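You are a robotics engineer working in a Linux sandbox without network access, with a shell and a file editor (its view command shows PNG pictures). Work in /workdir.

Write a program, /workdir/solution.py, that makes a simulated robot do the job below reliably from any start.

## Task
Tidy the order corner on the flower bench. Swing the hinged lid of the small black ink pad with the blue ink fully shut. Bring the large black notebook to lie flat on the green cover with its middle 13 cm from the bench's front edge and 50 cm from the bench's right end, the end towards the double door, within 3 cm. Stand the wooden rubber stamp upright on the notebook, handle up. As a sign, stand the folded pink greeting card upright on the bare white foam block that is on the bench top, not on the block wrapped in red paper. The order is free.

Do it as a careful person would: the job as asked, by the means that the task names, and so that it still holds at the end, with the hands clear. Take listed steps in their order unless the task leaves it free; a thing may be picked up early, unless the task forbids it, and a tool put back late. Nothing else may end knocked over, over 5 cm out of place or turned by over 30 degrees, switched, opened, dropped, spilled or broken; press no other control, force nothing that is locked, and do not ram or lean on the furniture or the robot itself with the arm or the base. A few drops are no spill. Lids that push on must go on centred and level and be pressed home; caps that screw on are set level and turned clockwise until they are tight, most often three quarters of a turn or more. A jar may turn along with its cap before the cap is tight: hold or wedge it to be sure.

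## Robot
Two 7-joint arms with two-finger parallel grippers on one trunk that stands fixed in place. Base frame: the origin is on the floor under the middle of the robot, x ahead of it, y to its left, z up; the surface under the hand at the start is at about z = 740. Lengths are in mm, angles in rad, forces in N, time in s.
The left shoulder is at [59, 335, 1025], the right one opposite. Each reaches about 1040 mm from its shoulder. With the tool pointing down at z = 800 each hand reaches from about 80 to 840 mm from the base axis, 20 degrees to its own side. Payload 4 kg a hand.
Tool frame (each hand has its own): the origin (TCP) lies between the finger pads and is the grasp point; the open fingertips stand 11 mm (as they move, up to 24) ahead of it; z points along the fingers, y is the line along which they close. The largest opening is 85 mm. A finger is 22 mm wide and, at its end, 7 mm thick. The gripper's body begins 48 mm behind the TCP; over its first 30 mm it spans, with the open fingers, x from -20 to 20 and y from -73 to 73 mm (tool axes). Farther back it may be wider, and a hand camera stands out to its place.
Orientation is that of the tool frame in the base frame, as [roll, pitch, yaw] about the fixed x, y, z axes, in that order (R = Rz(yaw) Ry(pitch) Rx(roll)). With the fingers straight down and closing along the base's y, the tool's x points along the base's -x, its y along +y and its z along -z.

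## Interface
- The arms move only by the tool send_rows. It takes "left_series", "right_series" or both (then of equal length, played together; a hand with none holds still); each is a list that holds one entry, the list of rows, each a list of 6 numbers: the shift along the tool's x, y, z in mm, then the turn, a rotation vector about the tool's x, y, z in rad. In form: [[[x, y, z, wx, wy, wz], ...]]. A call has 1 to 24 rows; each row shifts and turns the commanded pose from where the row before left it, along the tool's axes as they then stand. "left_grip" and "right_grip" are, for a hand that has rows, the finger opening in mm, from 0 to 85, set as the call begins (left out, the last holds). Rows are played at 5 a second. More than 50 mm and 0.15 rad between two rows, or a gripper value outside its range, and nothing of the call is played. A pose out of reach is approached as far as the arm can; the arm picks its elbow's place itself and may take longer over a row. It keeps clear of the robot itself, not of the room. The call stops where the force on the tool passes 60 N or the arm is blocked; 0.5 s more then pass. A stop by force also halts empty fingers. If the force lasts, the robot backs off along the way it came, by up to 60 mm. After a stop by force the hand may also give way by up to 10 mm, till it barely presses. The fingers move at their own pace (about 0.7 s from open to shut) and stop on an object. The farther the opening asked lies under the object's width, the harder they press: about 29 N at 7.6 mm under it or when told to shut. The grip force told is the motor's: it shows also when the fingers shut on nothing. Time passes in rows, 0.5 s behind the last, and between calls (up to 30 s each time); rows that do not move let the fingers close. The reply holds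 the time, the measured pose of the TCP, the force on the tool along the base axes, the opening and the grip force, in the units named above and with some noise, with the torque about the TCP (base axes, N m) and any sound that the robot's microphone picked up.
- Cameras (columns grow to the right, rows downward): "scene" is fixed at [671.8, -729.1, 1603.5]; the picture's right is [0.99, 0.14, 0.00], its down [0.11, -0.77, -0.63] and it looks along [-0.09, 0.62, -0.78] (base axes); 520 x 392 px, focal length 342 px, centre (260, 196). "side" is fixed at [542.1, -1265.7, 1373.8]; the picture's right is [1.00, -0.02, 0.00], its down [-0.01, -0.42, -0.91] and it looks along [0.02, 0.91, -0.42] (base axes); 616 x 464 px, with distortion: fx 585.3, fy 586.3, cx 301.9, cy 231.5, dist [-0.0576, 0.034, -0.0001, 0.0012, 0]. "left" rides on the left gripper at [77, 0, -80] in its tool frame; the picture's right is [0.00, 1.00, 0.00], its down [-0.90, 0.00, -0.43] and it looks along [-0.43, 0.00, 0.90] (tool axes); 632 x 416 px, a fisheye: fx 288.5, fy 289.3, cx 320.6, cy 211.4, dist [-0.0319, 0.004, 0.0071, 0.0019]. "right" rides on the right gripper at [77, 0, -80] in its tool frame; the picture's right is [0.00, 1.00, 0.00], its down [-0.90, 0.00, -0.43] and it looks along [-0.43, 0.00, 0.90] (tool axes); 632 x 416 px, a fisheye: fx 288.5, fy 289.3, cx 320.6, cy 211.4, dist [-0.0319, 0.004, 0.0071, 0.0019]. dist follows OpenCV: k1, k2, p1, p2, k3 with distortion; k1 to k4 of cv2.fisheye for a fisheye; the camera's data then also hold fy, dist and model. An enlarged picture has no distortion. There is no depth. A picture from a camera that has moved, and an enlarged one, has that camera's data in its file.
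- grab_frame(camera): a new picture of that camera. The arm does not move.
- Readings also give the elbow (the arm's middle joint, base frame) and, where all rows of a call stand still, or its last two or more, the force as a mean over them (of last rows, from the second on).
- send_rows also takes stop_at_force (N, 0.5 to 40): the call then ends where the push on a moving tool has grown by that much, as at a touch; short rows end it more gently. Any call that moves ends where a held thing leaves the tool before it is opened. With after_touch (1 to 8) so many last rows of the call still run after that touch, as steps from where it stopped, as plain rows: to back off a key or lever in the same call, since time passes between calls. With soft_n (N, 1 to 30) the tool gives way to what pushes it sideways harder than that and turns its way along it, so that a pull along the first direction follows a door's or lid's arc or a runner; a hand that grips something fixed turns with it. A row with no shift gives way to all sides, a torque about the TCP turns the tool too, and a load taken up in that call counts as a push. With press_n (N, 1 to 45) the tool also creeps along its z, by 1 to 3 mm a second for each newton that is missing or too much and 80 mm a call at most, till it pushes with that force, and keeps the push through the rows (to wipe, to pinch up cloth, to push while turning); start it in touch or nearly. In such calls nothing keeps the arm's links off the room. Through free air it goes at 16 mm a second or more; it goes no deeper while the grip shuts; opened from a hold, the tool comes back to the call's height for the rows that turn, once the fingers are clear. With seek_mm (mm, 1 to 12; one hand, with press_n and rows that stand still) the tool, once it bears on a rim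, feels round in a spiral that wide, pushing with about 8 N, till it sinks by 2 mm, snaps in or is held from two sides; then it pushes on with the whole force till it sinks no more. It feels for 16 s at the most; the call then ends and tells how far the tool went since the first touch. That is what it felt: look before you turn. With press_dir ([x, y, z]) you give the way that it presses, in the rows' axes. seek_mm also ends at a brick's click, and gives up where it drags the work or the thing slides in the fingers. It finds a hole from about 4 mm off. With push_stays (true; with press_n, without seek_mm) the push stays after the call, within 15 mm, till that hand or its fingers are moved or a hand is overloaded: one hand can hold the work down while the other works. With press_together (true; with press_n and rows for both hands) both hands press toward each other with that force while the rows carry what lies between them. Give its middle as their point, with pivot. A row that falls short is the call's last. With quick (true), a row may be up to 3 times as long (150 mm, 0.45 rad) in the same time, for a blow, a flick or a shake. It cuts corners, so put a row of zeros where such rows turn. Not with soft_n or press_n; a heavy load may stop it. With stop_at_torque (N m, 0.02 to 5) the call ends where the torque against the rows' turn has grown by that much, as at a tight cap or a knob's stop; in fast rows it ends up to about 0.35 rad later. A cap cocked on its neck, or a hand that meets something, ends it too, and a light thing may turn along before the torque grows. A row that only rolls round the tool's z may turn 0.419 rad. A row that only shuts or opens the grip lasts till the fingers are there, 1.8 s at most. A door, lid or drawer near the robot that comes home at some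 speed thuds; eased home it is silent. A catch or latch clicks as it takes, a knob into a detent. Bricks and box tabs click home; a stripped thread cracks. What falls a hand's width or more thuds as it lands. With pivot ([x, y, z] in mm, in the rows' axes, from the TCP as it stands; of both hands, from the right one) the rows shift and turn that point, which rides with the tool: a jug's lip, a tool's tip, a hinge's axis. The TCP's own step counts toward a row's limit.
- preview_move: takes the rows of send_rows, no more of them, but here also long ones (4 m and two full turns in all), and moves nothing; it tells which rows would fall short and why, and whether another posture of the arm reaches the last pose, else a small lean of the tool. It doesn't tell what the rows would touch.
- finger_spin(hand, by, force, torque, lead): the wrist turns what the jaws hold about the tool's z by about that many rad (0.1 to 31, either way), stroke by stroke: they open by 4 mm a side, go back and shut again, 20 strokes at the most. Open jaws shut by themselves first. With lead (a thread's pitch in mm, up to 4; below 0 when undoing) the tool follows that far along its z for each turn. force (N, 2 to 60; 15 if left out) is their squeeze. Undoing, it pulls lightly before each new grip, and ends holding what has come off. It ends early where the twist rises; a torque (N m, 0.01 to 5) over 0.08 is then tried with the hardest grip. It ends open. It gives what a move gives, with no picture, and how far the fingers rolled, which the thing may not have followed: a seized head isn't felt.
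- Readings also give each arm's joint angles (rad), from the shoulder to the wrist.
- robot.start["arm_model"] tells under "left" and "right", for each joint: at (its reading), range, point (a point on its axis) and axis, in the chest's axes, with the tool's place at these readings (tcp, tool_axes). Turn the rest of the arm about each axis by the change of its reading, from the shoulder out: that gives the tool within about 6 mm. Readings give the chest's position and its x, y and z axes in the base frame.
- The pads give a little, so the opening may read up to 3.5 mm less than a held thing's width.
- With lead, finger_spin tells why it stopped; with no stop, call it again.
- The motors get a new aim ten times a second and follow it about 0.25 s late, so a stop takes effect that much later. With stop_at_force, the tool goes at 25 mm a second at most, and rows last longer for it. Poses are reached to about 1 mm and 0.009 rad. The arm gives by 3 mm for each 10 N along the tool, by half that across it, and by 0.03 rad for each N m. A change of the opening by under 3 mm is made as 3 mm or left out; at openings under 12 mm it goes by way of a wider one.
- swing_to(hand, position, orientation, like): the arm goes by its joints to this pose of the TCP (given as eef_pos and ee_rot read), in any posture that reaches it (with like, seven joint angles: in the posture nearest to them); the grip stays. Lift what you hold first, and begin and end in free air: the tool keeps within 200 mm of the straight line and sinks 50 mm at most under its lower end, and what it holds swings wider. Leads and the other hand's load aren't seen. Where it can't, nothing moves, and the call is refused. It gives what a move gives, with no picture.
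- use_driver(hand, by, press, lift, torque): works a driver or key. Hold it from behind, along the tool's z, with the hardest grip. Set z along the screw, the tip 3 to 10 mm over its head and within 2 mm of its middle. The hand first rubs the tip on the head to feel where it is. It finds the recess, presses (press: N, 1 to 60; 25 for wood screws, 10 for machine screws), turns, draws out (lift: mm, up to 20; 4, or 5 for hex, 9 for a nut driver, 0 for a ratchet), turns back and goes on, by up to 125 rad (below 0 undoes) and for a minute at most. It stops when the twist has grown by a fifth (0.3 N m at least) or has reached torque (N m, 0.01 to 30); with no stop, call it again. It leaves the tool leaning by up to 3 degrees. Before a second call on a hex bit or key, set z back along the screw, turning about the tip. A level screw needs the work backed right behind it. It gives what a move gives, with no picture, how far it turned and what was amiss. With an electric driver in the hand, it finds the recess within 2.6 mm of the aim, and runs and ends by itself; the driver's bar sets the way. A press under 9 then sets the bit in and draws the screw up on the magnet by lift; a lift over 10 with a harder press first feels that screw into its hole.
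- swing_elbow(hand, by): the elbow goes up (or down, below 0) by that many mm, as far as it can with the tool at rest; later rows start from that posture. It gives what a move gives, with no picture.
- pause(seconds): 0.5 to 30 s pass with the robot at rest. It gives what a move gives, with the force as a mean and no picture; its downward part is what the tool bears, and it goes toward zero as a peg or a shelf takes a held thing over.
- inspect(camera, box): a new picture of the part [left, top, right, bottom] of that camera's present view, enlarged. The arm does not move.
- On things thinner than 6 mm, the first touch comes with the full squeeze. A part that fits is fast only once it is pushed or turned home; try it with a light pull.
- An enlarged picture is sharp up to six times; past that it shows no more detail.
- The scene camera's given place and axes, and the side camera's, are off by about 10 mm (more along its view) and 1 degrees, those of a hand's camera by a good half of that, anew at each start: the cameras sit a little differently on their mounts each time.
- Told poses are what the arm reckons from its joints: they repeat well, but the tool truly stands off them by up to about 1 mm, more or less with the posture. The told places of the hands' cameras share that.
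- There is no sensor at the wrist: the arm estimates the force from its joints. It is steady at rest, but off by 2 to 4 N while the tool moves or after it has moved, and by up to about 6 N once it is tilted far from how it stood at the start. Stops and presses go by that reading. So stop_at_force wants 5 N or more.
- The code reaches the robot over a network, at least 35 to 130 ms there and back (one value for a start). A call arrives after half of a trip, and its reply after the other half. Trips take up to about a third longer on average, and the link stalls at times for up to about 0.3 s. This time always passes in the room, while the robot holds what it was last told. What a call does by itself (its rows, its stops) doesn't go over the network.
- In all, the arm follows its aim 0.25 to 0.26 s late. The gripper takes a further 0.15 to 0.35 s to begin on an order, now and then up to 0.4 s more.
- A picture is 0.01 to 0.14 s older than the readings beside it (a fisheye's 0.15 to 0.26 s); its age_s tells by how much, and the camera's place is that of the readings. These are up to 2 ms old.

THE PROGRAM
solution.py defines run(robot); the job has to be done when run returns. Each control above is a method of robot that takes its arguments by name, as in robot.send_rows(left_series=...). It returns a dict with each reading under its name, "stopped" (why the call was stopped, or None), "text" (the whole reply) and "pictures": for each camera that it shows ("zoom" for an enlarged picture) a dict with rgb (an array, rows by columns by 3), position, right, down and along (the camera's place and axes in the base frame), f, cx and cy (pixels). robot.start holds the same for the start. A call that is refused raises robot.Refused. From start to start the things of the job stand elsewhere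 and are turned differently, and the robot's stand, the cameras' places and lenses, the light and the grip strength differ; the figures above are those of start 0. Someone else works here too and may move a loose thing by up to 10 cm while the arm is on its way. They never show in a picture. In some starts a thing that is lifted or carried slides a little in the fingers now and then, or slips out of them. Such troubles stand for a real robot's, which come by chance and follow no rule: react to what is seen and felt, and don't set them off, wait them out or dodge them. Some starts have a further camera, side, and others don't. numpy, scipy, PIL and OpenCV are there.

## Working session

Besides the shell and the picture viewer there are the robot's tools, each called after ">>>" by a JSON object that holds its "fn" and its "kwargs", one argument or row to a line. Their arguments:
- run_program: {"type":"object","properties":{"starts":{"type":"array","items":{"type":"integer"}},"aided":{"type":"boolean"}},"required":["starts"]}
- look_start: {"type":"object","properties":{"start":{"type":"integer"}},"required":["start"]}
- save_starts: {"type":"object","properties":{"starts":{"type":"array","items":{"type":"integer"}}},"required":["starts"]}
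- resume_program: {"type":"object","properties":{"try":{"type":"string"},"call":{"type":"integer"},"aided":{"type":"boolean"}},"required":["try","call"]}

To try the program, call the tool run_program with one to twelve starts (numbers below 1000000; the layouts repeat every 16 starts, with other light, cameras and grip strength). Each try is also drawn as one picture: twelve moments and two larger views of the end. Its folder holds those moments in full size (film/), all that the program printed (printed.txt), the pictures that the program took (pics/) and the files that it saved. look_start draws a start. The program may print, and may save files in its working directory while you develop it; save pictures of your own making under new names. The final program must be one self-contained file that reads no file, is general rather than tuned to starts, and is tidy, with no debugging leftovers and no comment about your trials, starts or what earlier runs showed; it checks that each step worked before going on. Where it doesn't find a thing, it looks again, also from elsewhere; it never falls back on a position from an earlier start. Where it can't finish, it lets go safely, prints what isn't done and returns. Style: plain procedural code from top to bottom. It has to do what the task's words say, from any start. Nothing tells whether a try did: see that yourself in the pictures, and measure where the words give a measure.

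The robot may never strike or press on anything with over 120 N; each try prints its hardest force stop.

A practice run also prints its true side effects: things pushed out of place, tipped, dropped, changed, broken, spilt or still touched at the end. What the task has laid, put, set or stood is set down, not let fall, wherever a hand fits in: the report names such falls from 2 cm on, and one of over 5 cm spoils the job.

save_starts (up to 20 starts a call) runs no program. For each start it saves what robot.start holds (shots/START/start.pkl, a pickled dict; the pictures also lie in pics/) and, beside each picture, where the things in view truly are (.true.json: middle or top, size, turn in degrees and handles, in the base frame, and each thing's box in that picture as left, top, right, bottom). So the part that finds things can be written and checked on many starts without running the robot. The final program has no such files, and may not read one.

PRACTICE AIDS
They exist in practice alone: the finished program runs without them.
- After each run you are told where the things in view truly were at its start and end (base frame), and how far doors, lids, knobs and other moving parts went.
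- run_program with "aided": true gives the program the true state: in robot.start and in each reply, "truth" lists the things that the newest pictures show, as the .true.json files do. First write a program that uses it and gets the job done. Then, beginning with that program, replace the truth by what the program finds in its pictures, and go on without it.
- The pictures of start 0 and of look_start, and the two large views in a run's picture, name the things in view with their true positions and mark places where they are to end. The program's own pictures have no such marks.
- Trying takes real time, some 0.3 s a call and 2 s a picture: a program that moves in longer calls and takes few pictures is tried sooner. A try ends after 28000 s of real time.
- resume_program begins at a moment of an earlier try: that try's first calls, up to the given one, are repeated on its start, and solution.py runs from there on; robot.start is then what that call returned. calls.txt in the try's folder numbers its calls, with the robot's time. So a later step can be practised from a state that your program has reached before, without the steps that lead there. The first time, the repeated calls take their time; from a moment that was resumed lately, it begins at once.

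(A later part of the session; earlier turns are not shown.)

View /workdir/v/a.png

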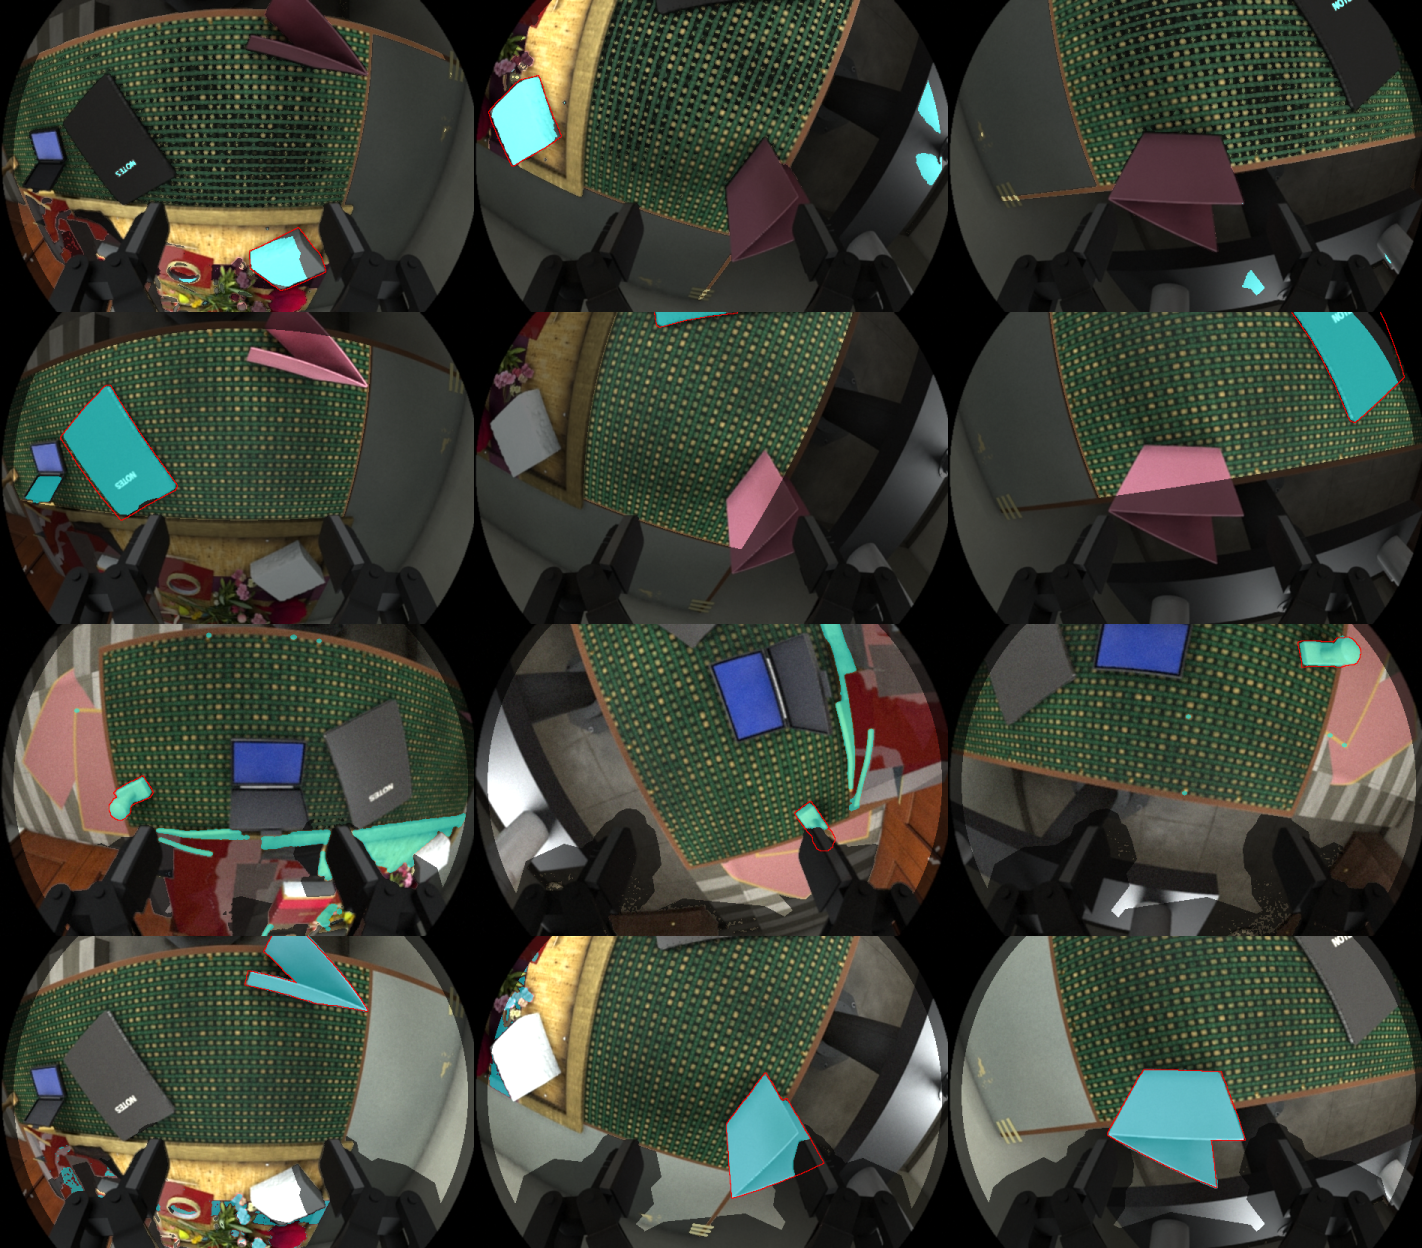

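```bash
cd /workdir; ls; cat p1_base.py
```

```text
cal.py
cam.py
col.py
ex1.py
ex2.py
ex3.py
ex4.py
kin.py
lib0.py
mont.py
p1_base.py
p2_see.py
pics
runs
shots
show.sh
solution.py
start0
t_see.py
tr.py
v
wb.py
"""Tidy the order corner of the flower bench.

The hand cameras are first calibrated on the bench cover. Each thing is then found by fitting
its outline to the pictures, looked at again just before it is touched, and checked afterwards.
Poses are 4 x 4 matrices in the base frame; lengths are in mm and forces in N.
"""
import cv2
import numpy as np
from scipy.optimize import least_squares
from scipy.spatial.transform import Rotation

HANDS = ("left", "right")
TABLE = 740.0                       # height of the bench top
BENCH_LENGTH, BENCH_DEPTH = 1205.0, 850.0
COVER_LENGTH, COVER_DEPTH = 905.0, 335.0    # from the right end and from the front edge
COVER_COLOUR = np.array([0.745, 1.0, 0.71])
NOTEBOOK_PLACE = (130.0, 500.0)     # from the front edge and from the right end
TIP = 24.0                          # shut fingertips ahead of the TCP
CARD_WIDTH, CARD_HEIGHT, CARD_HALF_ANGLE = 105.0, 148.0, 16.0
SPINE = -CARD_WIDTH / 2 * np.cos(np.radians(CARD_HALF_ANGLE))
HINGE = (37.0, 0.0, 14.0)           # in the ink pad's frame
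SHUT_PAD_HEIGHT = 22.0
SIZE = {"card": (102.0, 58.0, CARD_HEIGHT), "stamp": (62.0, 32.0, 78.0), "notebook": (155.0, 210.0, 13.0),
        "foam": (120.0, 133.0, 46.0), "pad": (72.0, 110.0, 14.0)}

W = {}      # the robot, its latest readings and all that has been measured


# ---------------------------------------------------------------- poses

def shift(x=0.0, y=0.0, z=0.0):
    pose = np.eye(4)
    pose[:3, 3] = x, y, z
    return pose


def spin(vector):
    pose = np.eye(4)
    pose[:3, :3] = cv2.Rodrigues(np.asarray(vector, float))[0]
    return pose


def turn(axis, degrees):
    return spin(np.eye(3)["xyz".index(axis)] * np.radians(degrees))


def apply(pose, points):
    return np.asarray(points, float) @ np.swapaxes(pose[..., :3, :3], -1, -2) + (
        pose[..., None, :3, 3] if pose.ndim > 2 else pose[:3, 3])


def pointing(heading, tilt=0.0, roll=0.0):
    """Fingers down, leaning towards the heading; roll 0 has the camera behind them, 180 ahead."""
    return turn("z", heading) @ turn("y", 180 - tilt) @ turn("z", roll)


def turn_between(a, b):
    return Rotation.from_matrix(a[:3, :3].T @ b[:3, :3]).as_rotvec()


def apart(a, b):
    """The distance and the angle in degrees between two poses."""
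    return np.linalg.norm(a[:3, 3] - b[:3, 3]), np.degrees(np.linalg.norm(turn_between(a, b)))


def line(a, b, count):
    """Evenly spaced poses that lead from a to b."""
    vector = turn_between(a, b)
    return [shift(*(s * (b[:3, 3] - a[:3, 3]))) @ a @ spin(s * vector) for s in np.arange(1, count + 1) / count]


def heading_of(pose):
    return np.degrees(np.arctan2(pose[1, 0], pose[0, 0]))


def lean_of(pose):
    return np.degrees(np.arccos(np.clip(pose[2, 2], -1, 1)))


def on_bench(points):
    """Points as distances from the bench's front edge and right end, and height above its top."""
    return apply(np.linalg.inv(W["bench"]), points)


def middle(name, pose):
    return apply(pose, (0, 0, SIZE[name][2] / 2))


# ---------------------------------------------------------------- arm model and clearances

def arm_model(start, hand):
    model = start["arm_model"][hand]
    chest = shift(*start["chest position"])
    chest[:3, :3] = Rotation.from_matrix(np.transpose(start["chest axes"])).as_matrix()
    tool = shift(*model["tcp"])
    tool[:3, :3] = Rotation.from_matrix(np.transpose(model["tool_axes"])).as_matrix()
    axes = np.array(model["axis"]) @ chest[:3, :3].T
    return {"at": np.array(model["at"]), "range": np.array(model["range"]), "point": apply(chest, model["point"]),
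            "axis": axes / np.linalg.norm(axes, axis=1, keepdims=True), "tool": chest @ tool}


def forward(hand, joints):
    """Tool poses, joint places and joint axes for rows of joint angles."""
    arm = W["arm"][hand]
    pose = np.tile(np.eye(4), (len(joints), 1, 1))
    step = pose.copy()
    places, axes = np.zeros((2, len(joints), 7, 3))
    for i, (point, axis) in enumerate(zip(arm["point"], arm["axis"])):
        places[:, i], axes[:, i] = pose[:, :3, :3] @ point + pose[:, :3, 3], pose[:, :3, :3] @ axis
        cross = np.cross(np.eye(3), axis)
        angle = (joints[:, i] - arm["at"][i])[:, None, None]
        step[:, :3, :3] = np.eye(3) + np.sin(angle) * cross + (1 - np.cos(angle)) * (cross @ cross)
        step[:, :3, 3] = point - step[:, :3, :3] @ point
        pose = pose @ step
    return pose @ arm["tool"], places, axes


def solve(hand, joints, targets, rounds):
    """Reach the targets by the least joint motion, as the arm does. Gives angles and the miss."""
    for i in range(rounds + 1):
        pose, places, axes = forward(hand, joints)
        twist = Rotation.from_matrix(targets[:, :3, :3] @ np.swapaxes(pose[:, :3, :3], 1, 2)).as_rotvec()
        error = np.hstack([(targets[:, :3, 3] - pose[:, :3, 3]) / 1000, twist])
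        if i == rounds:
            return joints, np.linalg.norm(error, axis=1)
        columns = np.concatenate([np.cross(axes, pose[:, None, :3, 3] - places) / 1000, axes], axis=2)
        normal = np.swapaxes(columns, 1, 2) @ columns + 1e-4 * np.eye(6)
        change = (columns @ np.linalg.solve(normal, error[..., None]))[..., 0]
        joints = joints + change / np.maximum(1, np.abs(change).max(axis=1, keepdims=True) / 0.4)


def joint_margin(hand, joints):
    """How far the joints are from their ends; a nearly straight elbow counts as an end."""
    low, high = W["arm"][hand]["range"].T
    return np.minimum(np.minimum(joints - low, high - joints).min(axis=-1), joints[..., 3] - 0.25)


def postures(hand, targets):
    """Elbow-up postures that reach the targets, and for each the index of its target."""
    seeds = np.array([[-0.4 * swivel, 0.6, swivel, 1.4, 0.0, bend, roll]
                      for swivel in (-0.5, 0.2) for bend in (1.1, -0.7) for roll in (-1.6, 1.6)])
    index = np.repeat(np.arange(len(targets)), len(seeds))
    joints, miss = solve(hand, np.tile(seeds, (len(targets), 1)), targets[index], 25)
    joints = (joints + np.pi) % (2 * np.pi) - np.pi
    good = (miss < 1e-3) & (joint_margin(hand, joints) > 0.1) & (np.abs(joints[:, [0, 2]]).max(axis=1) < 1.7)
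    _, first = np.unique(np.column_stack([index, np.round(joints / 0.4)])[good], axis=0, return_index=True)
    return index[good][first], joints[good][first]


def hand_balls(gap):
    """Balls (x, y, z, radius) that cover the hand in its own frame; the first ten are the fingers."""
    tip = TIP - 13 * (gap / 85) ** 2
    fingers = [(x, side * (gap / 2 + y), z, radius) for side in (-1, 1) for x, y, z, radius in
               [(-7.5, 3.5, tip - 3.5, 3.5), (7.5, 3.5, tip - 3.5, 3.5), (0, 3.5, tip - 14, 11),
                (0, 5, tip - 32, 12), (0, 16, tip - 56, 20)]]
    body = [(0, side * (32 + gap / 5), -66, 24) for side in (-1, 1)] + [
        (0, 0, -72, 26), (0, 0, -115, 42), (0, 0, -160, 42), (0, 0, -210, 42), (0, 0, -260, 48),
        (82, 0, -95, 26), (58, 0, -115, 18), (58, -25, -150, 28), (58, 25, -150, 28), (-45, 0, -105, 30)]
    return np.array(fingers + body)


def arm_balls(hand, joints, gap):
    """Centres and radii of balls that cover the hand, forearm and upper arm."""
    pose, places, _ = forward(hand, joints)
    balls = hand_balls(gap)
    links = [places[:, a] + s * (places[:, b] - places[:, a])
             for a, b in ((5, 3), (3, 1)) for s in (0, 0.2, 0.4, 0.6)]
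    centres = np.concatenate([apply(pose, balls[:, :3]), np.stack(links, axis=1)], axis=1)
    return centres, np.r_[balls[:, 3], np.full(len(links), 55.0)]


def box_distance(points, pose, low, high):
    local = apply(np.linalg.inv(pose), points)
    outside = np.maximum(np.array(low) - local, local - np.array(high))
    return np.linalg.norm(np.maximum(outside, 0), axis=-1) + np.minimum(outside.max(axis=-1), 0)


def thing_box(name):
    x, y, z = SIZE[name]
    if name == "pad":
        behind, z = (0, SHUT_PAD_HEIGHT) if W["lid shut"] else (36, 95)
        return W["things"][name], (-x / 2 - 8, -y / 2, 0), (x / 2 + behind, y / 2, z)
    return W["things"][name], (-x / 2, -y / 2, 0), (x / 2, y / 2, z)


def room_boxes():
    """The walls, the tray with its paper, the flowers and the robot's own beam."""
    bench = W["bench"]
    return [(bench, (-900, BENCH_LENGTH, -900), (2000, 2000, 2000)),
            (bench, (BENCH_DEPTH, -900, -900), (2000, 2000, 2000)),
            (bench, (COVER_DEPTH, 0, 0), (BENCH_DEPTH, COVER_LENGTH + 30, 16)),
            (bench, (470, 290, 0), (BENCH_DEPTH, 480, 55)),
            (bench, (490, 480, 0), (BENCH_DEPTH, 735, 100)),
            (bench, (585, 450, 0), (BENCH_DEPTH, COVER_LENGTH, 200)),
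            (np.eye(4), (-150, -430, 0), (140, 430, 905))]


def clearance(hand, joints, gap, touched=None, held=None):
    """The arm's least distance from everything. The fingers may be at the touched thing and close to the top."""
    centres, radii = arm_balls(hand, joints, gap)
    fingers = np.arange(len(radii)) < 10
    room = box_distance(centres, W["bench"], (0, 0, -200), (BENCH_DEPTH, BENCH_LENGTH, 0))
    room = room + (10 * fingers if touched else 0)
    for box in room_boxes():
        room = np.minimum(room, box_distance(centres, *box))
    for name in W["things"]:
        if name != held:
            room = np.minimum(room, box_distance(centres, *thing_box(name)) + 1000 * fingers * (name == touched))
    other = other_hand(hand)
    others, other_radii = arm_balls(other, joints_of(other)[None], gap_of(other))
    for centre, radius in zip(others[0, 10:], other_radii[10:]):
        room = np.minimum(room, np.linalg.norm(centres - centre, axis=-1) - radius - 25)
    for side in HANDS:
        column = np.linalg.norm(centres[:, :-8] - W["arm"][side]["point"][1] + (0, 0, 40), axis=-1) - 85
        room[:, :-8] = np.minimum(room[:, :-8], column)
    return (room - radii).min(axis=1)


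def follow(hand, joints, paths, gap=None, touched=None, held=None):
    """Play paths of tool poses on the model. Gives the end postures and a cost, infinite where one fails."""
    margin, room = joint_margin(hand, joints), np.full(len(joints), 200.0)
    for k in range(paths.shape[1]):
        before = joints
        joints, miss = solve(hand, joints, paths[:, k], 3)
        smooth = (miss < 2e-3) & (np.abs(joints - before).max(axis=1) < 0.7)
        margin = np.minimum(margin, np.where(smooth, joint_margin(hand, joints), -1))
        if gap is not None:
            room = np.minimum(room, clearance(hand, joints, gap, touched, held))
    cost = 0.4 / np.clip(margin, 0.01, 0.5) + 20 / np.clip(room, 1, 50)
    return joints, np.where((margin > 0.08) & (room > 6), cost, np.inf)


# ---------------------------------------------------------------- moving

def other_hand(hand):
    return HANDS[hand == "left"]


def joints_of(hand):
    return np.array(W["reading"][hand + "_joint angles"], float)


def gap_of(hand):
    return float(W["reading"][hand + "_finger_gap"])


def pose_of(hand):
    pose = shift(*W["reading"][hand + "_eef_pos"])
    pose[:3, :3] = Rotation.from_euler("xyz", W["reading"][hand + "_ee_rot"]).as_matrix()
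    return pose


def call(control, **arguments):
    reply = getattr(W["robot"], control)(**arguments)
    W["reading"].update(reply)
    return reply


def require(condition, trouble):
    if not condition:
        raise RuntimeError(trouble)


def move(hand, path, step=25.0, **options):
    """Lead the tool through a list of poses and let it settle. Gives the reason if it was stopped."""
    at, rows = pose_of(hand), []
    for goal in path:
        distance, angle = apart(at, goal)
        for pose in line(at, goal, int(max(distance / step, angle / 6)) + 1):
            rows.append([*map(float, apply(np.linalg.inv(at), pose[:3, 3])), *map(float, turn_between(at, pose))])
            at = pose
    rows += [[0.0] * 6] * 2
    for first in range(0, len(rows), 24):
        stopped = call("send_rows", **{hand + "_series": [rows[first:first + 24]]}, **options)["stopped"]
        if stopped:
            return stopped
    return None


def reach(hand, path, step=25.0, **options):
    """A move that has to arrive."""
    stopped = move(hand, path, step, **options)
    require(not stopped, f"the {hand} hand was stopped: {stopped}")
    distance, angle = apart(pose_of(hand), path[-1])
    require(distance < 15 and angle < 5, f"the {hand} hand fell short by {distance:.0f} mm and {angle:.0f} degrees")


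def set_grip(hand, opening):
    call("send_rows", **{hand + "_series": [[[0.0] * 6] * 4], hand + "_grip": float(opening)})


def route(hand, goal):
    """A clear way through joint space to the goal posture, straight or by one posture between."""
    start, gap = joints_of(hand), gap_of(hand)
    scatter = np.random.default_rng(0).normal(size=(90, 7)) * np.linspace(0, 0.6, 90)[:, None]
    between = (start + goal) / 2 + scatter
    between[1::2, :6] += (W["arm"][hand]["at"][:6] - (start + goal)[:6] / 2) * 0.7
    share = np.linspace(0, 1, 13)[None, :, None]
    ways = np.concatenate([start + share * (between[:, None] - start),
                           between[:, None] + share * (goal - between[:, None])], axis=1)
    room = clearance(hand, ways.reshape(-1, 7), gap).reshape(len(ways), -1)
    progress = np.linspace(0, 1, ways.shape[1])
    wanted = np.minimum(35, np.minimum(room[0, 0] - 3 + 150 * progress, room[0, -1] - 3 + 150 * (1 - progress)))
    lack = np.maximum(wanted - room, 0).max(axis=1)
    cost = np.linalg.norm(between - start, axis=1) + np.linalg.norm(goal - between, axis=1) + lack / 4
    cost[(lack > 20) | (room.min(axis=1) < min(5, room[0, 0] - 3)) | (joint_margin(hand, between) < 0.03)] = np.inf
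    best = int(np.argmin(cost))
    return None if np.isinf(cost[best]) else [goal] if best == 0 else [between[best], goal]


def travel(hand, goal):
    """Swing the empty hand to a posture, in legs short enough to stay on the checked way."""
    way = route(hand, goal)
    require(way is not None, f"no clear way for the {hand} hand")
    for posture in way:
        start = joints_of(hand)
        legs = int(np.max(np.abs(posture - start) / (0.7, 0.7, 0.7, 0.7, 1.2, 1.2, 2.0))) + 1
        for leg in range(1, legs + 1):
            joints = start + (posture - start) * leg / legs
            pose = forward(hand, joints[None])[0][0]
            reply = call("swing_to", hand=hand, position=pose[:3, 3].tolist(), like=joints.tolist(),
                         orientation=Rotation.from_matrix(pose[:3, :3]).as_euler("xyz").tolist())
            require(not reply["stopped"], f"the {hand} hand was stopped: {reply['stopped']}")
    call("pause", seconds=0.5)


def travel_cost(hand, joints):
    return (np.abs(joints - joints_of(hand)) * (1, 1, 1, 1, 0.5, 0.5, 0.25)).sum(axis=1)


def park(hand):
    """Put a hand high over its own side of the bench's front edge."""
    place = np.array([390.0, 330.0 if hand == "left" else -400.0, 1090.0])
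    if np.linalg.norm(pose_of(hand)[:3, 3] - place) < 30:
        return
    _, joints = postures(hand, np.array([shift(*place) @ pointing(heading) for heading in range(0, 360, 45)]))
    room = np.minimum(clearance(hand, joints, 85.0), 80)
    travel(hand, joints[np.argmin(travel_cost(hand, joints) - room / 20)])
```

```bash
cd /workdir; cat p2_see.py; cat t_see.py
```

```text
# ---------------------------------------------------------------- cameras

def project(view, points):
    local = (np.asarray(points, float) - view["pose"][:3, 3]) @ view["pose"][:3, :3]
    radius = np.hypot(local[..., 0], local[..., 1]) + 1e-9
    angle = np.minimum(np.arctan2(radius, local[..., 2]), 1.5)
    bent = angle * np.polyval([*view["dist"][::-1], 1], angle ** 2)
    return local[..., :2] * (bent / radius)[..., None] * view["focal"] + view["centre"]


def cast(view, pixels, height):
    """Where the rays of these pixels meet a level plane; far away if they do not."""
    flat = (np.asarray(pixels, float) - view["centre"]) / view["focal"]
    bent = np.hypot(flat[..., 0], flat[..., 1]) + 1e-9
    angle = bent
    for _ in range(5):
        angle = bent / np.polyval([*view["dist"][::-1], 1], angle ** 2)
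    rays = np.concatenate([flat * (np.sin(angle) / bent)[..., None], np.cos(angle)[..., None]], axis=-1)
    rays = rays @ view["pose"][:3, :3].T
    return view["pose"][:3, 3] + rays * ((height - view["pose"][2, 3]) / np.minimum(rays[..., 2], -1e-3))[..., None]


def picture(hand):
    """A picture from a hand's camera, with masks of its lens circle and of where the arms may be."""
    shot = call("grab_frame", camera=hand)["pictures"][hand]
    told = shift(*shot["position"])
    told[:3, :3] = Rotation.from_matrix(np.column_stack([shot["right"], shot["down"], shot["along"]])).as_matrix()
    view = {"hand": hand, "rgb": np.asarray(shot["rgb"], np.float32), "told": told, "dist": np.array(shot["dist"]),
            "focal": np.array([shot["f"], shot["fy"]]), "centre": np.array([shot["cx"], shot["cy"]])}
    view = mounted(view, W["mount"][hand])
    view["pixels"] = np.dstack(np.indices(view["rgb"].shape[:2])[::-1])
    view["lens"] = np.linalg.norm((view["pixels"] - view["centre"]) / view["focal"], axis=-1) < 1.05
    arms = np.zeros(view["lens"].shape, np.uint8)
    around = np.array([(x, y, z) for x in (-1, 0, 1) for y in (-1, 0, 1) for z in (-1, 0, 1) if x or y or z])
    around = around / np.linalg.norm(around, axis=1, keepdims=True)
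    for side in HANDS:
        centres, radii = arm_balls(side, joints_of(side)[None], gap_of(side))
        for centre, radius in list(zip(centres[0], radii))[:13 if side == hand else None]:
            if (centre - told[:3, 3]) @ told[:3, 2] > 0:
                rim = project(view, centre + around * (1.15 * radius + 7))
                cv2.fillConvexPoly(arms, cv2.convexHull(rim.astype(np.int32)), 1)
    view["arms"] = arms > 0
    return view


def mounted(view, mount):
    """The view with its camera shifted (mm) and turned (mm at a distance of 300) on its mount."""
    return dict(view, pose=view["told"] @ shift(*mount[:3]) @ spin(mount[3:] / 300))


def from_above(view, corner, size):
    """The view as a map of the bench top at 1 mm a pixel, rows along x, and where that map is valid."""
    grid = np.dstack([*np.indices(size), np.zeros(size)])
    pixels = project(view, apply(corner, grid)).astype(np.float32)
    valid = cv2.remap((view["lens"] & ~view["arms"]).astype(np.float32), pixels, None, cv2.INTER_LINEAR) > 0.99
    return cv2.remap(view["rgb"], pixels, None, cv2.INTER_LINEAR), valid


def cover_mask(top):
    red, green, blue = cv2.split(cv2.GaussianBlur(top, (0, 0), 5))
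    return (green * green > 1.4 * red * blue) & (green > 1.08 * red) & (green > 1.08 * blue)


def matched_patches(views, reach_mm, half=32):
    """Pairs of pixels (view, view, pixel, pixel) that show the same patch of the cover's pattern."""
    corner = shift(280, np.mean([view["pose"][1, 3] for view in views]) - 340, TABLE)
    maps, pairs, edge = [], [], half + reach_mm
    for view in views:
        top, valid = from_above(view, corner, (520, 680))
        grey = np.log(top[..., 0] + top[..., 1] + 30)
        usable = cv2.blur((valid & cover_mask(top)).astype(np.float32), (2 * half + 1,) * 2) > 0.96
        maps.append((cv2.GaussianBlur(grey, (0, 0), 1) - cv2.GaussianBlur(grey, (0, 0), 12), usable))
    for i, j in zip(*np.triu_indices(len(views), 1)):
        for x, y in np.argwhere((maps[i][1] & maps[j][1])[edge:-edge:28, edge:-edge:28]) * 28 + edge:
            likeness = cv2.matchTemplate(maps[j][0][x - edge:x + edge + 1, y - edge:y + edge + 1],
                                         maps[i][0][x - half:x + half + 1, y - half:y + half + 1],
                                         cv2.TM_CCOEFF_NORMED)
            u, v = np.unravel_index(likeness.argmax(), likeness.shape)
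            if likeness[u, v] > 0.6 and 0 < min(u, v) and max(u, v) < 2 * reach_mm:
                fine = [(c - a) / (4 * b - 2 * a - 2 * c + 1e-9)
                        for a, b, c in (likeness[u - 1:u + 2, v], likeness[u, v - 1:v + 2])]
                found = (x + u + fine[0] - reach_mm, y + v + fine[1] - reach_mm, 0)
                pairs.append((i, j, *project(views[i], apply(corner, (x, y, 0))),
                              *project(views[j], apply(corner, found))))
    return np.array(pairs).reshape(-1, 6)


def mount_misfit(mount, views, pairs):
    places = np.zeros((2, len(pairs), 3))
    for i, view in enumerate(views):
        for k in (0, 1):
            rows = pairs[:, k] == i
            places[k, rows] = cast(mounted(view, mount), pairs[rows, 2 + 2 * k:4 + 2 * k], TABLE)
    return np.r_[(places[0] - places[1])[:, :2].ravel(), mount / 10]


def calibrate(hand, views):
    """Find how the camera sits on its mount, and its colour cast, from overlapping views of the cover."""
    mount = np.zeros(6)
    for reach_mm in (28, 12, 5):
        pairs = matched_patches([mounted(view, mount) for view in views], reach_mm)
        if len(pairs) < 15:
            return False
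        for scale in (4, 1):
            result = least_squares(mount_misfit, mount, args=(views, pairs), loss="cauchy", f_scale=scale)
            mount = result.x
    agreeing = pairs[np.hypot(*result.fun[:-6].reshape(-1, 2).T) < 1.2]
    if len(agreeing) < 0.8 * len(pairs) or len(np.unique(agreeing[:, :2], axis=0)) < 3:
        return False
    colours = [cv2.blur(views[int(i)]["rgb"], (21, 21))[int(v), int(u)] for i, _, u, v, _, _ in agreeing[::3]]
    W["gain"][hand] = (COVER_COLOUR / np.median([c / c[1] for c in colours], axis=0)).astype(np.float32)
    W["mount"][hand] = mount
    return True


def colours(hand, rgb):
    """Hue in degrees, saturation and brightness, with the camera's colour cast taken out."""
    return cv2.split(cv2.cvtColor(rgb * W["gain"][hand] / 255, cv2.COLOR_RGB2HSV))


def opened(mask, width):
    disc = cv2.getStructuringElement(cv2.MORPH_ELLIPSE, (width, width))
    return cv2.morphologyEx(mask.astype(np.uint8), cv2.MORPH_OPEN, disc) > 0


def rough_bench(views):
    """The frame of the green cover's front right corner, x into the bench and y along it."""
    corner, green = shift(250, -750, TABLE), False
    for view in views:
        top, valid = from_above(view, corner, (560, 1300))
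        green = green | (valid & cover_mask(top))
    _, labels, stats, _ = cv2.connectedComponentsWithStats(opened(green, 25).astype(np.uint8))
    spots = np.argwhere((labels > 0) & (stats[labels, cv2.CC_STAT_AREA] > 20000))
    require(len(spots) > 100000, "the green cover is not in view")
    box = cv2.boxPoints(cv2.minAreaRect(spots.astype(np.float32)))
    front = box[np.argsort(box[:, 0])[:2]]
    right, left = front[np.argsort(front[:, 1])]
    return corner @ shift(*right) @ turn("z", np.degrees(np.arctan2(*(right - left) * (1, -1))))


def rim_edge(brown, valid):
    """Points (along, across) where the brown rim ends, going up the rows from the cover's side."""
    points = []
    for column in range(0, brown.shape[1] - 8, 8):
        profile = brown[:, column:column + 8].mean(axis=1) > 0.5
        rows = np.flatnonzero(np.convolve(profile, np.ones(4), "same") == 4)
        if len(rows) and valid[:, column:column + 8].all():
            outside = np.flatnonzero(~profile[:rows[-1]])
            if len(outside) and 5 < rows[-1] - outside[-1] < 22:
                points.append((column + 3.5, outside[-1] + 0.5))
    return points


def measure_bench(views):
    """The frame of the bench's front right corner, from the outer edges of its wooden rim."""
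    corner = rough_bench(views) @ shift(-40, -40)
    front, end = [], []
    for view in views:
        top, valid = from_above(view, corner, (340, 920))
        hue, saturation, _ = colours(view["hand"], cv2.GaussianBlur(top, (0, 0), 0.8))
        brown = (hue > 8) & (hue < 32) & (saturation > 0.36)
        front += rim_edge(brown[:60], valid[:60])
        end += rim_edge(brown.T[:60], valid.T[:60])
    require(len(front) > 30 and len(end) > 12, "the bench's edges are not in view")
    front, end = np.array(front), np.array(end)
    x, y, slope = least_squares(
        lambda p: np.r_[front[:, 1] - p[0] + p[2] * (front[:, 0] - p[1]), end[:, 1] - p[1] - p[2] * (end[:, 0] - p[0])],
        [np.median(front[:, 1]), np.median(end[:, 1]), 0], loss="cauchy", x_scale=(1, 1, 0.003)).x
    return corner @ shift(x, y) @ turn("z", np.degrees(slope))


# ---------------------------------------------------------------- finding things by their outlines

def polygon(corners, pieces=6):
    corners = np.array(corners, float)
    return np.concatenate([np.linspace(a, b, pieces, endpoint=False)
                           for a, b in zip(corners, np.roll(corners, -1, axis=0))])


def box_faces(x, y, bottom, top):
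    ring = [(-x / 2, -y / 2), (x / 2, -y / 2), (x / 2, y / 2), (-x / 2, y / 2)]
    sides = [[(*a, bottom), (*b, bottom), (*b, top), (*a, top)] for a, b in zip(ring, ring[1:] + ring[:1])]
    return [polygon(face) for face in sides + [[(*a, top) for a in ring]]]


def card_panel(side):
    """A panel's frame: the origin at the foot of the spine, x towards its free edge."""
    return shift(SPINE) @ turn("z", side * CARD_HALF_ANGLE)


def stamp_faces():
    profile = [(8.5, 18), (8, 35), (16, 57), (15, 69), (7.5, 78)]
    section = [(r, 0, z) for r, z in profile] + [(-r, 0, z) for r, z in profile[::-1]]
    circle = np.linspace(0, 2 * np.pi, 16, endpoint=False)
    return (box_faces(62, 32, 3, 18) + [apply(turn("z", angle), section) for angle in range(0, 180, 30)]
            + [np.column_stack([r * np.cos(circle), r * np.sin(circle), np.full(16, z)]) for r, z in profile[2:]])


def at_rest(name, tipped):
    """The pose of a thing that lies, tipped in this way, around the origin on the plane z = 0."""
    pose = tipped @ shift(z=-SIZE[name][2] / 2)
    return shift(z=-apply(pose, np.concatenate(FACES[name]))[:, 2].min()) @ pose


FACES = {
    "card": [apply(card_panel(side), polygon([(0, 0, 0), (CARD_WIDTH, 0, 0), (CARD_WIDTH, 0, CARD_HEIGHT),
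                                              (0, 0, CARD_HEIGHT)], 10)) for side in (-1, 1)],
    "stamp": stamp_faces(),
    "notebook": box_faces(155, 210, 0, 13),
    "foam": box_faces(120, 133, 0, 46),
    "pad": [polygon([(-31, -50, 12), (31, -50, 12), (31, 50, 12), (-31, 50, 12)])],
}
FALLEN = {
    "card": [at_rest("card", turn("x", 90) @ turn("z", CARD_HALF_ANGLE)), at_rest("card", turn("y", 90))],
    "stamp": [at_rest("stamp", turn("x", 90)), at_rest("stamp", turn("y", 108))],
}


def evidence(view, name):
    """Per pixel: above 0 where it looks like the thing, below 0 where not, 0 where it cannot be told."""
    if name in view:
        return view[name]
    hue, saturation, value = colours(view["hand"], cv2.GaussianBlur(view["rgb"], (0, 0), 0.7))
    depth, length, _ = np.moveaxis(on_bench(cast(view, view["pixels"], TABLE)), -1, 0)
    cover = (depth > 12) & (depth < COVER_DEPTH) & (length > 16) & (length < COVER_LENGTH)
    plain = cover | ((length > COVER_LENGTH + 30) | ((depth < 0) & (length > 100)))
    grey = (saturation < 0.22) | (saturation * value < 0.035)
    pink = ((hue > 325) | (hue < 2)) & (saturation > 0.24) & (saturation < 0.7) & (value * saturation > 0.05)
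    unknown = ~view["lens"] | (view["arms"] & grey)
    dot = int(1500 / (view["pose"][2, 3] - TABLE)) | 1
    if name == "card":
        like = pink
    elif name == "stamp":
        like = opened((hue > 24) & (hue < 50) & (saturation > 0.27) & (saturation < 0.72) & (value > 0.25), dot + 2)
    elif name == "pad":
        like = (hue > 210) & (hue < 250) & (saturation > 0.35) & (value > 0.2)
    elif name == "foam":
        like = (saturation < 0.2) & (value > 0.68)
        unknown, plain = unknown | pink | ((saturation < 0.3) & ~like), True
    else:
        like = opened(grey & (value > 0.13), dot)
        unknown = unknown | ~cover
    for other, pose in W["things"].items():
        if name == "notebook" and other in ("stamp", "card"):
            unknown = unknown | (outline(view, FACES[other], pose, 3) & ~like)
    view[name] = np.where(unknown, 0, np.where(like, np.where(plain, 1, 0.5), -1)).astype(np.float32)
    return view[name]


def drawn(view, faces, pose):
    """The faces as a small mask, and the part of the picture that it lies on."""
    pixels = project(view, apply(pose, np.concatenate(faces)))
    limit = view["lens"].shape[::-1]
    low = np.clip(pixels.min(axis=0), 0, np.subtract(limit, 1)).astype(int)
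    high = np.clip(pixels.max(axis=0) + 2, low + 1, limit).astype(int)
    mask = np.zeros((high - low)[::-1], np.uint8)
    corners, first = np.round((pixels - low) * 8).astype(np.int32), 0
    for face in faces:
        cv2.fillPoly(mask, [corners[first:first + len(face)]], 1, shift=3)
        first += len(face)
    return mask > 0, np.s_[low[1]:high[1], low[0]:high[0]]


def outline(view, faces, pose, grown=0):
    mask = np.zeros(view["lens"].shape, np.uint8)
    small, part = drawn(view, faces, pose)
    mask[part] = small
    return cv2.dilate(mask, np.ones((3, 3), np.uint8), iterations=grown) > 0


def overlap(name, views, pose):
    total = 0.0
    for view in views:
        mask, part = drawn(view, FACES[name], pose)
        total += evidence(view, name)[part][mask].sum()
    return total


def likeness(name, views, pose):
    """From 0 to 1: how well the thing at this pose fills its outline and ends at it."""
    filled = inside = spilt = ring = 0
    for view in views:
        signs, shape = evidence(view, name), outline(view, FACES[name], pose)
        band = outline(view, FACES[name], pose, 7) & ~outline(view, FACES[name], pose, 2)
        core = cv2.erode(shape.astype(np.uint8), np.ones((3, 3), np.uint8)) > 0
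        filled, inside = filled + (signs[core] > 0).sum(), inside + (signs[core] != 0).sum()
        spilt, ring = spilt + (signs[band] == 1).sum(), ring + (np.abs(signs[band]) == 1).sum()
    return 0.0 if inside < 120 or ring < 60 else filled / inside * (1 - spilt / ring)


def climb(score, count, step, finest):
    """The numbers, starting from zeros, at which the score is highest."""
    moves = np.vstack([np.eye(count)] + [np.eye(count)[i] + sign * np.eye(count)[j]
                                        for i in range(count) for j in range(i) for sign in (-1, 1)])
    best = np.zeros(count)
    top = score(best)
    for _ in range(40):
        before = top
        for change in np.vstack([moves, -moves]) * step:
            value = score(best + change)
            if value > top:
                best, top = best + change, value
        if top == before:
            step /= 2
        if step < finest:
            break
    return best


def fit(name, views, pose, step=4.0, finest=0.5):
    """Slide and turn a resting thing to where its outline fits the pictures best."""
    centre = middle(name, pose)
    degrees_per_mm = 115 / max(SIZE[name][:2])

    def placed(p):
        return shift(*(centre + (p[0], p[1], 0))) @ turn("z", p[2] * degrees_per_mm) @ shift(*-centre) @ pose

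    return placed(climb(lambda p: overlap(name, views, placed(p)), 3, step, finest))


def support(name, point):
    """The height of what a card or stamp rests on at this place."""
    for below in ("foam", "notebook", "pad") if name in FALLEN else ():
        if below in W["things"] and box_distance((*point[:2], TABLE + 5), *thing_box(below)) < 0:
            return TABLE + (SHUT_PAD_HEIGHT if below == "pad" else SIZE[below][2])
    return TABLE


def sightings(name, view):
    """Centres of the picture's largest blobs that may be the thing, as pixels."""
    _, _, stats, centres = cv2.connectedComponentsWithStats((evidence(view, name) > 0).astype(np.uint8))
    found = []
    for area, pixel in zip(stats[1:, cv2.CC_STAT_AREA], centres[1:]):
        point = cast(view, pixel, TABLE + SIZE[name][2] / 2)
        depth, length, _ = on_bench(point)
        seen = area * (np.linalg.norm(point - view["pose"][:3, 3]) / view["focal"][0]) ** 2
        nearest, farthest = (280, 680) if name == "foam" else (-40, 620) if name == "card" else (-30, 370)
        face = np.prod(sorted(SIZE[name])[1:])
        if 0.1 * face < seen < 2 * face and nearest < depth < farthest and -30 < length < BENCH_LENGTH + 40:
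            found.append((-seen, tuple(pixel)))
    return [pixel for _, pixel in sorted(found)[:3]]


def detect(name, views, rests=(np.eye(4),)):
    """The best fitting pose of a thing anywhere in the views, and its likeness."""
    guesses = []
    for view in views:
        for pixel in sightings(name, view):
            for rest in rests:
                height = middle(name, rest)[2]
                floor = support(name, cast(view, pixel, TABLE + height))
                x, y, _ = cast(view, pixel, floor + height)
                circle = 360 if name == "card" or lean_of(rest) > 1 else 180
                for heading in range(0, circle, 30):
                    pose = fit(name, [view], shift(x, y, floor) @ turn("z", heading) @ rest, 12.0, 5.0)
                    guesses.append((overlap(name, views, pose), len(guesses), pose))
    best = (None, 0.0)
    for _, _, pose in sorted(guesses, reverse=True)[:6]:
        pose = fit(name, views, pose)
        low = apply(pose, np.concatenate(FACES[name]))[:, 2].min() if lean_of(pose) > 1 else pose[2, 3]
        pose = fit(name, views, shift(z=support(name, middle(name, pose)) - low) @ pose, 2.0)
        best = max(best, (pose, likeness(name, views, pose)), key=lambda entry: entry[1])
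    return best


def hinge_behind(views, pose):
    """The ink pad's pose with its x axis towards the side on which the black lid stands."""
    def darkness(pad, angle):
        lid = [apply(shift(*HINGE) @ turn("y", angle), polygon([(-10, -48, 3), (-70, -48, 3), (-70, 48, 3), (-10, 48, 3)]))]
        count = 0
        for view in views:
            _, saturation, value = colours(view["hand"], cv2.blur(view["rgb"], (3, 3)))
            black = (saturation * value < 0.05) & (value < 0.45)
            count += np.where(black, 1, -1)[outline(view, lid, pad) & ~view["arms"]].sum()
        return count

    return max((pose, pose @ turn("z", 180)), key=lambda pad: max(darkness(pad, angle) for angle in (60, 90, 110, 130)))
import pickle,time,sys
exec(open('p1_base.py').read()+open('p2_see.py').read())
class Fake:
    def grab_frame(self,camera): return self.r
def views_of(L,tagf):
    out=[]
    for t,r in L:
        if tagf(t):
            h=[k for k in r['pictures']][0]; W['robot'].r=r
            c=r['pictures'][h]
            B=np.column_stack([c['right'],c['down'],c['along']]); T=shift(*c['position']); T[:3,:3]=B
            st=L[0][1]; c0=st['pictures'][h]; T0=shift(*c0['position']); T0[:3,:3]=np.column_stack([c0['right'],c0['down'],c0['along']])
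            W['reading']=dict(st); tool=T@np.linalg.inv(T0)@pose_of(h)
            i,q=postures(h,tool[None]); W['reading'][h+'_joint angles']=q[0]
            if t=='nb': W['reading'][h+'_finger_gap']=0
            out.append(picture(h))
    return out
def show(name,views,pose,fn):
    ims=[]
    for v in views:
        e=evidence(v,name); im=v['rgb'].copy()*1.2; im[e==0]*=0.4; im[e>0]=im[e>0]*0.5+[0,127,127]
        if pose is not None:
            o=outline(v,FACES[name],pose).astype(np.uint8); im[(cv2.dilate(o,np.ones((3,3)))-o)>0]=[255,0,0]
        ims.append(np.clip(im,0,255).astype(np.uint8)[...,::-1])
    from mont import mont
    mont(ims,fn,min(3,len(ims)))
if __name__=='__main__':
  for d in ['runs/005_start7','runs/005_start28']:
    L=pickle.load(open(d+'/log.pkl','rb')); st=L[0][1]
    W.update({'robot':Fake(),'reading':dict(st),'mount':{h:np.zeros(6) for h in HANDS},'gain':{},'things':{},'lid shut':False})
    W['arm']={h:arm_model(st,h) for h in HANDS}
    V={}
    for h in HANDS:
        t0=time.time(); v=views_of(L,lambda t:t=='cal_'+h); v=[v[0],v[2],v[3],v[4]]; print(calibrate(h,v),W['mount'][h].round(1),W['gain'][h],time.time()-t0)
        V[h]=[mounted(x,W['mount'][h]) for x in v]
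    t0=time.time(); W['bench']=measure_bench(V['left']+V['right']); print(W['bench'][:3,3],heading_of(W['bench']),time.time()-t0)
    tr={t['name']:t for t in st['truth']}
    for n,tn,h in [('foam','foam block','left'),('notebook','notebook','left'),('pad','ink pad','right'),('stamp','rubber stamp','right'),('card','greeting card','left')]:
        t0=time.time(); p,l=detect(n,V[h]); 
        if p is None: print(n,'none'); continue
        if n=='pad': p=hinge_behind(V[h],p)
        print(n,p[:3,3].round(1),round(heading_of(p),1),'like %.2f'%l,[round(likeness(n,[v],p),2) for v in V[h]],tr[tn]['centre'],tr[tn]['yaw'],'%.1fs'%(time.time()-t0))
        show(n,V[h][:3],p,f'v/{n}.png')
```

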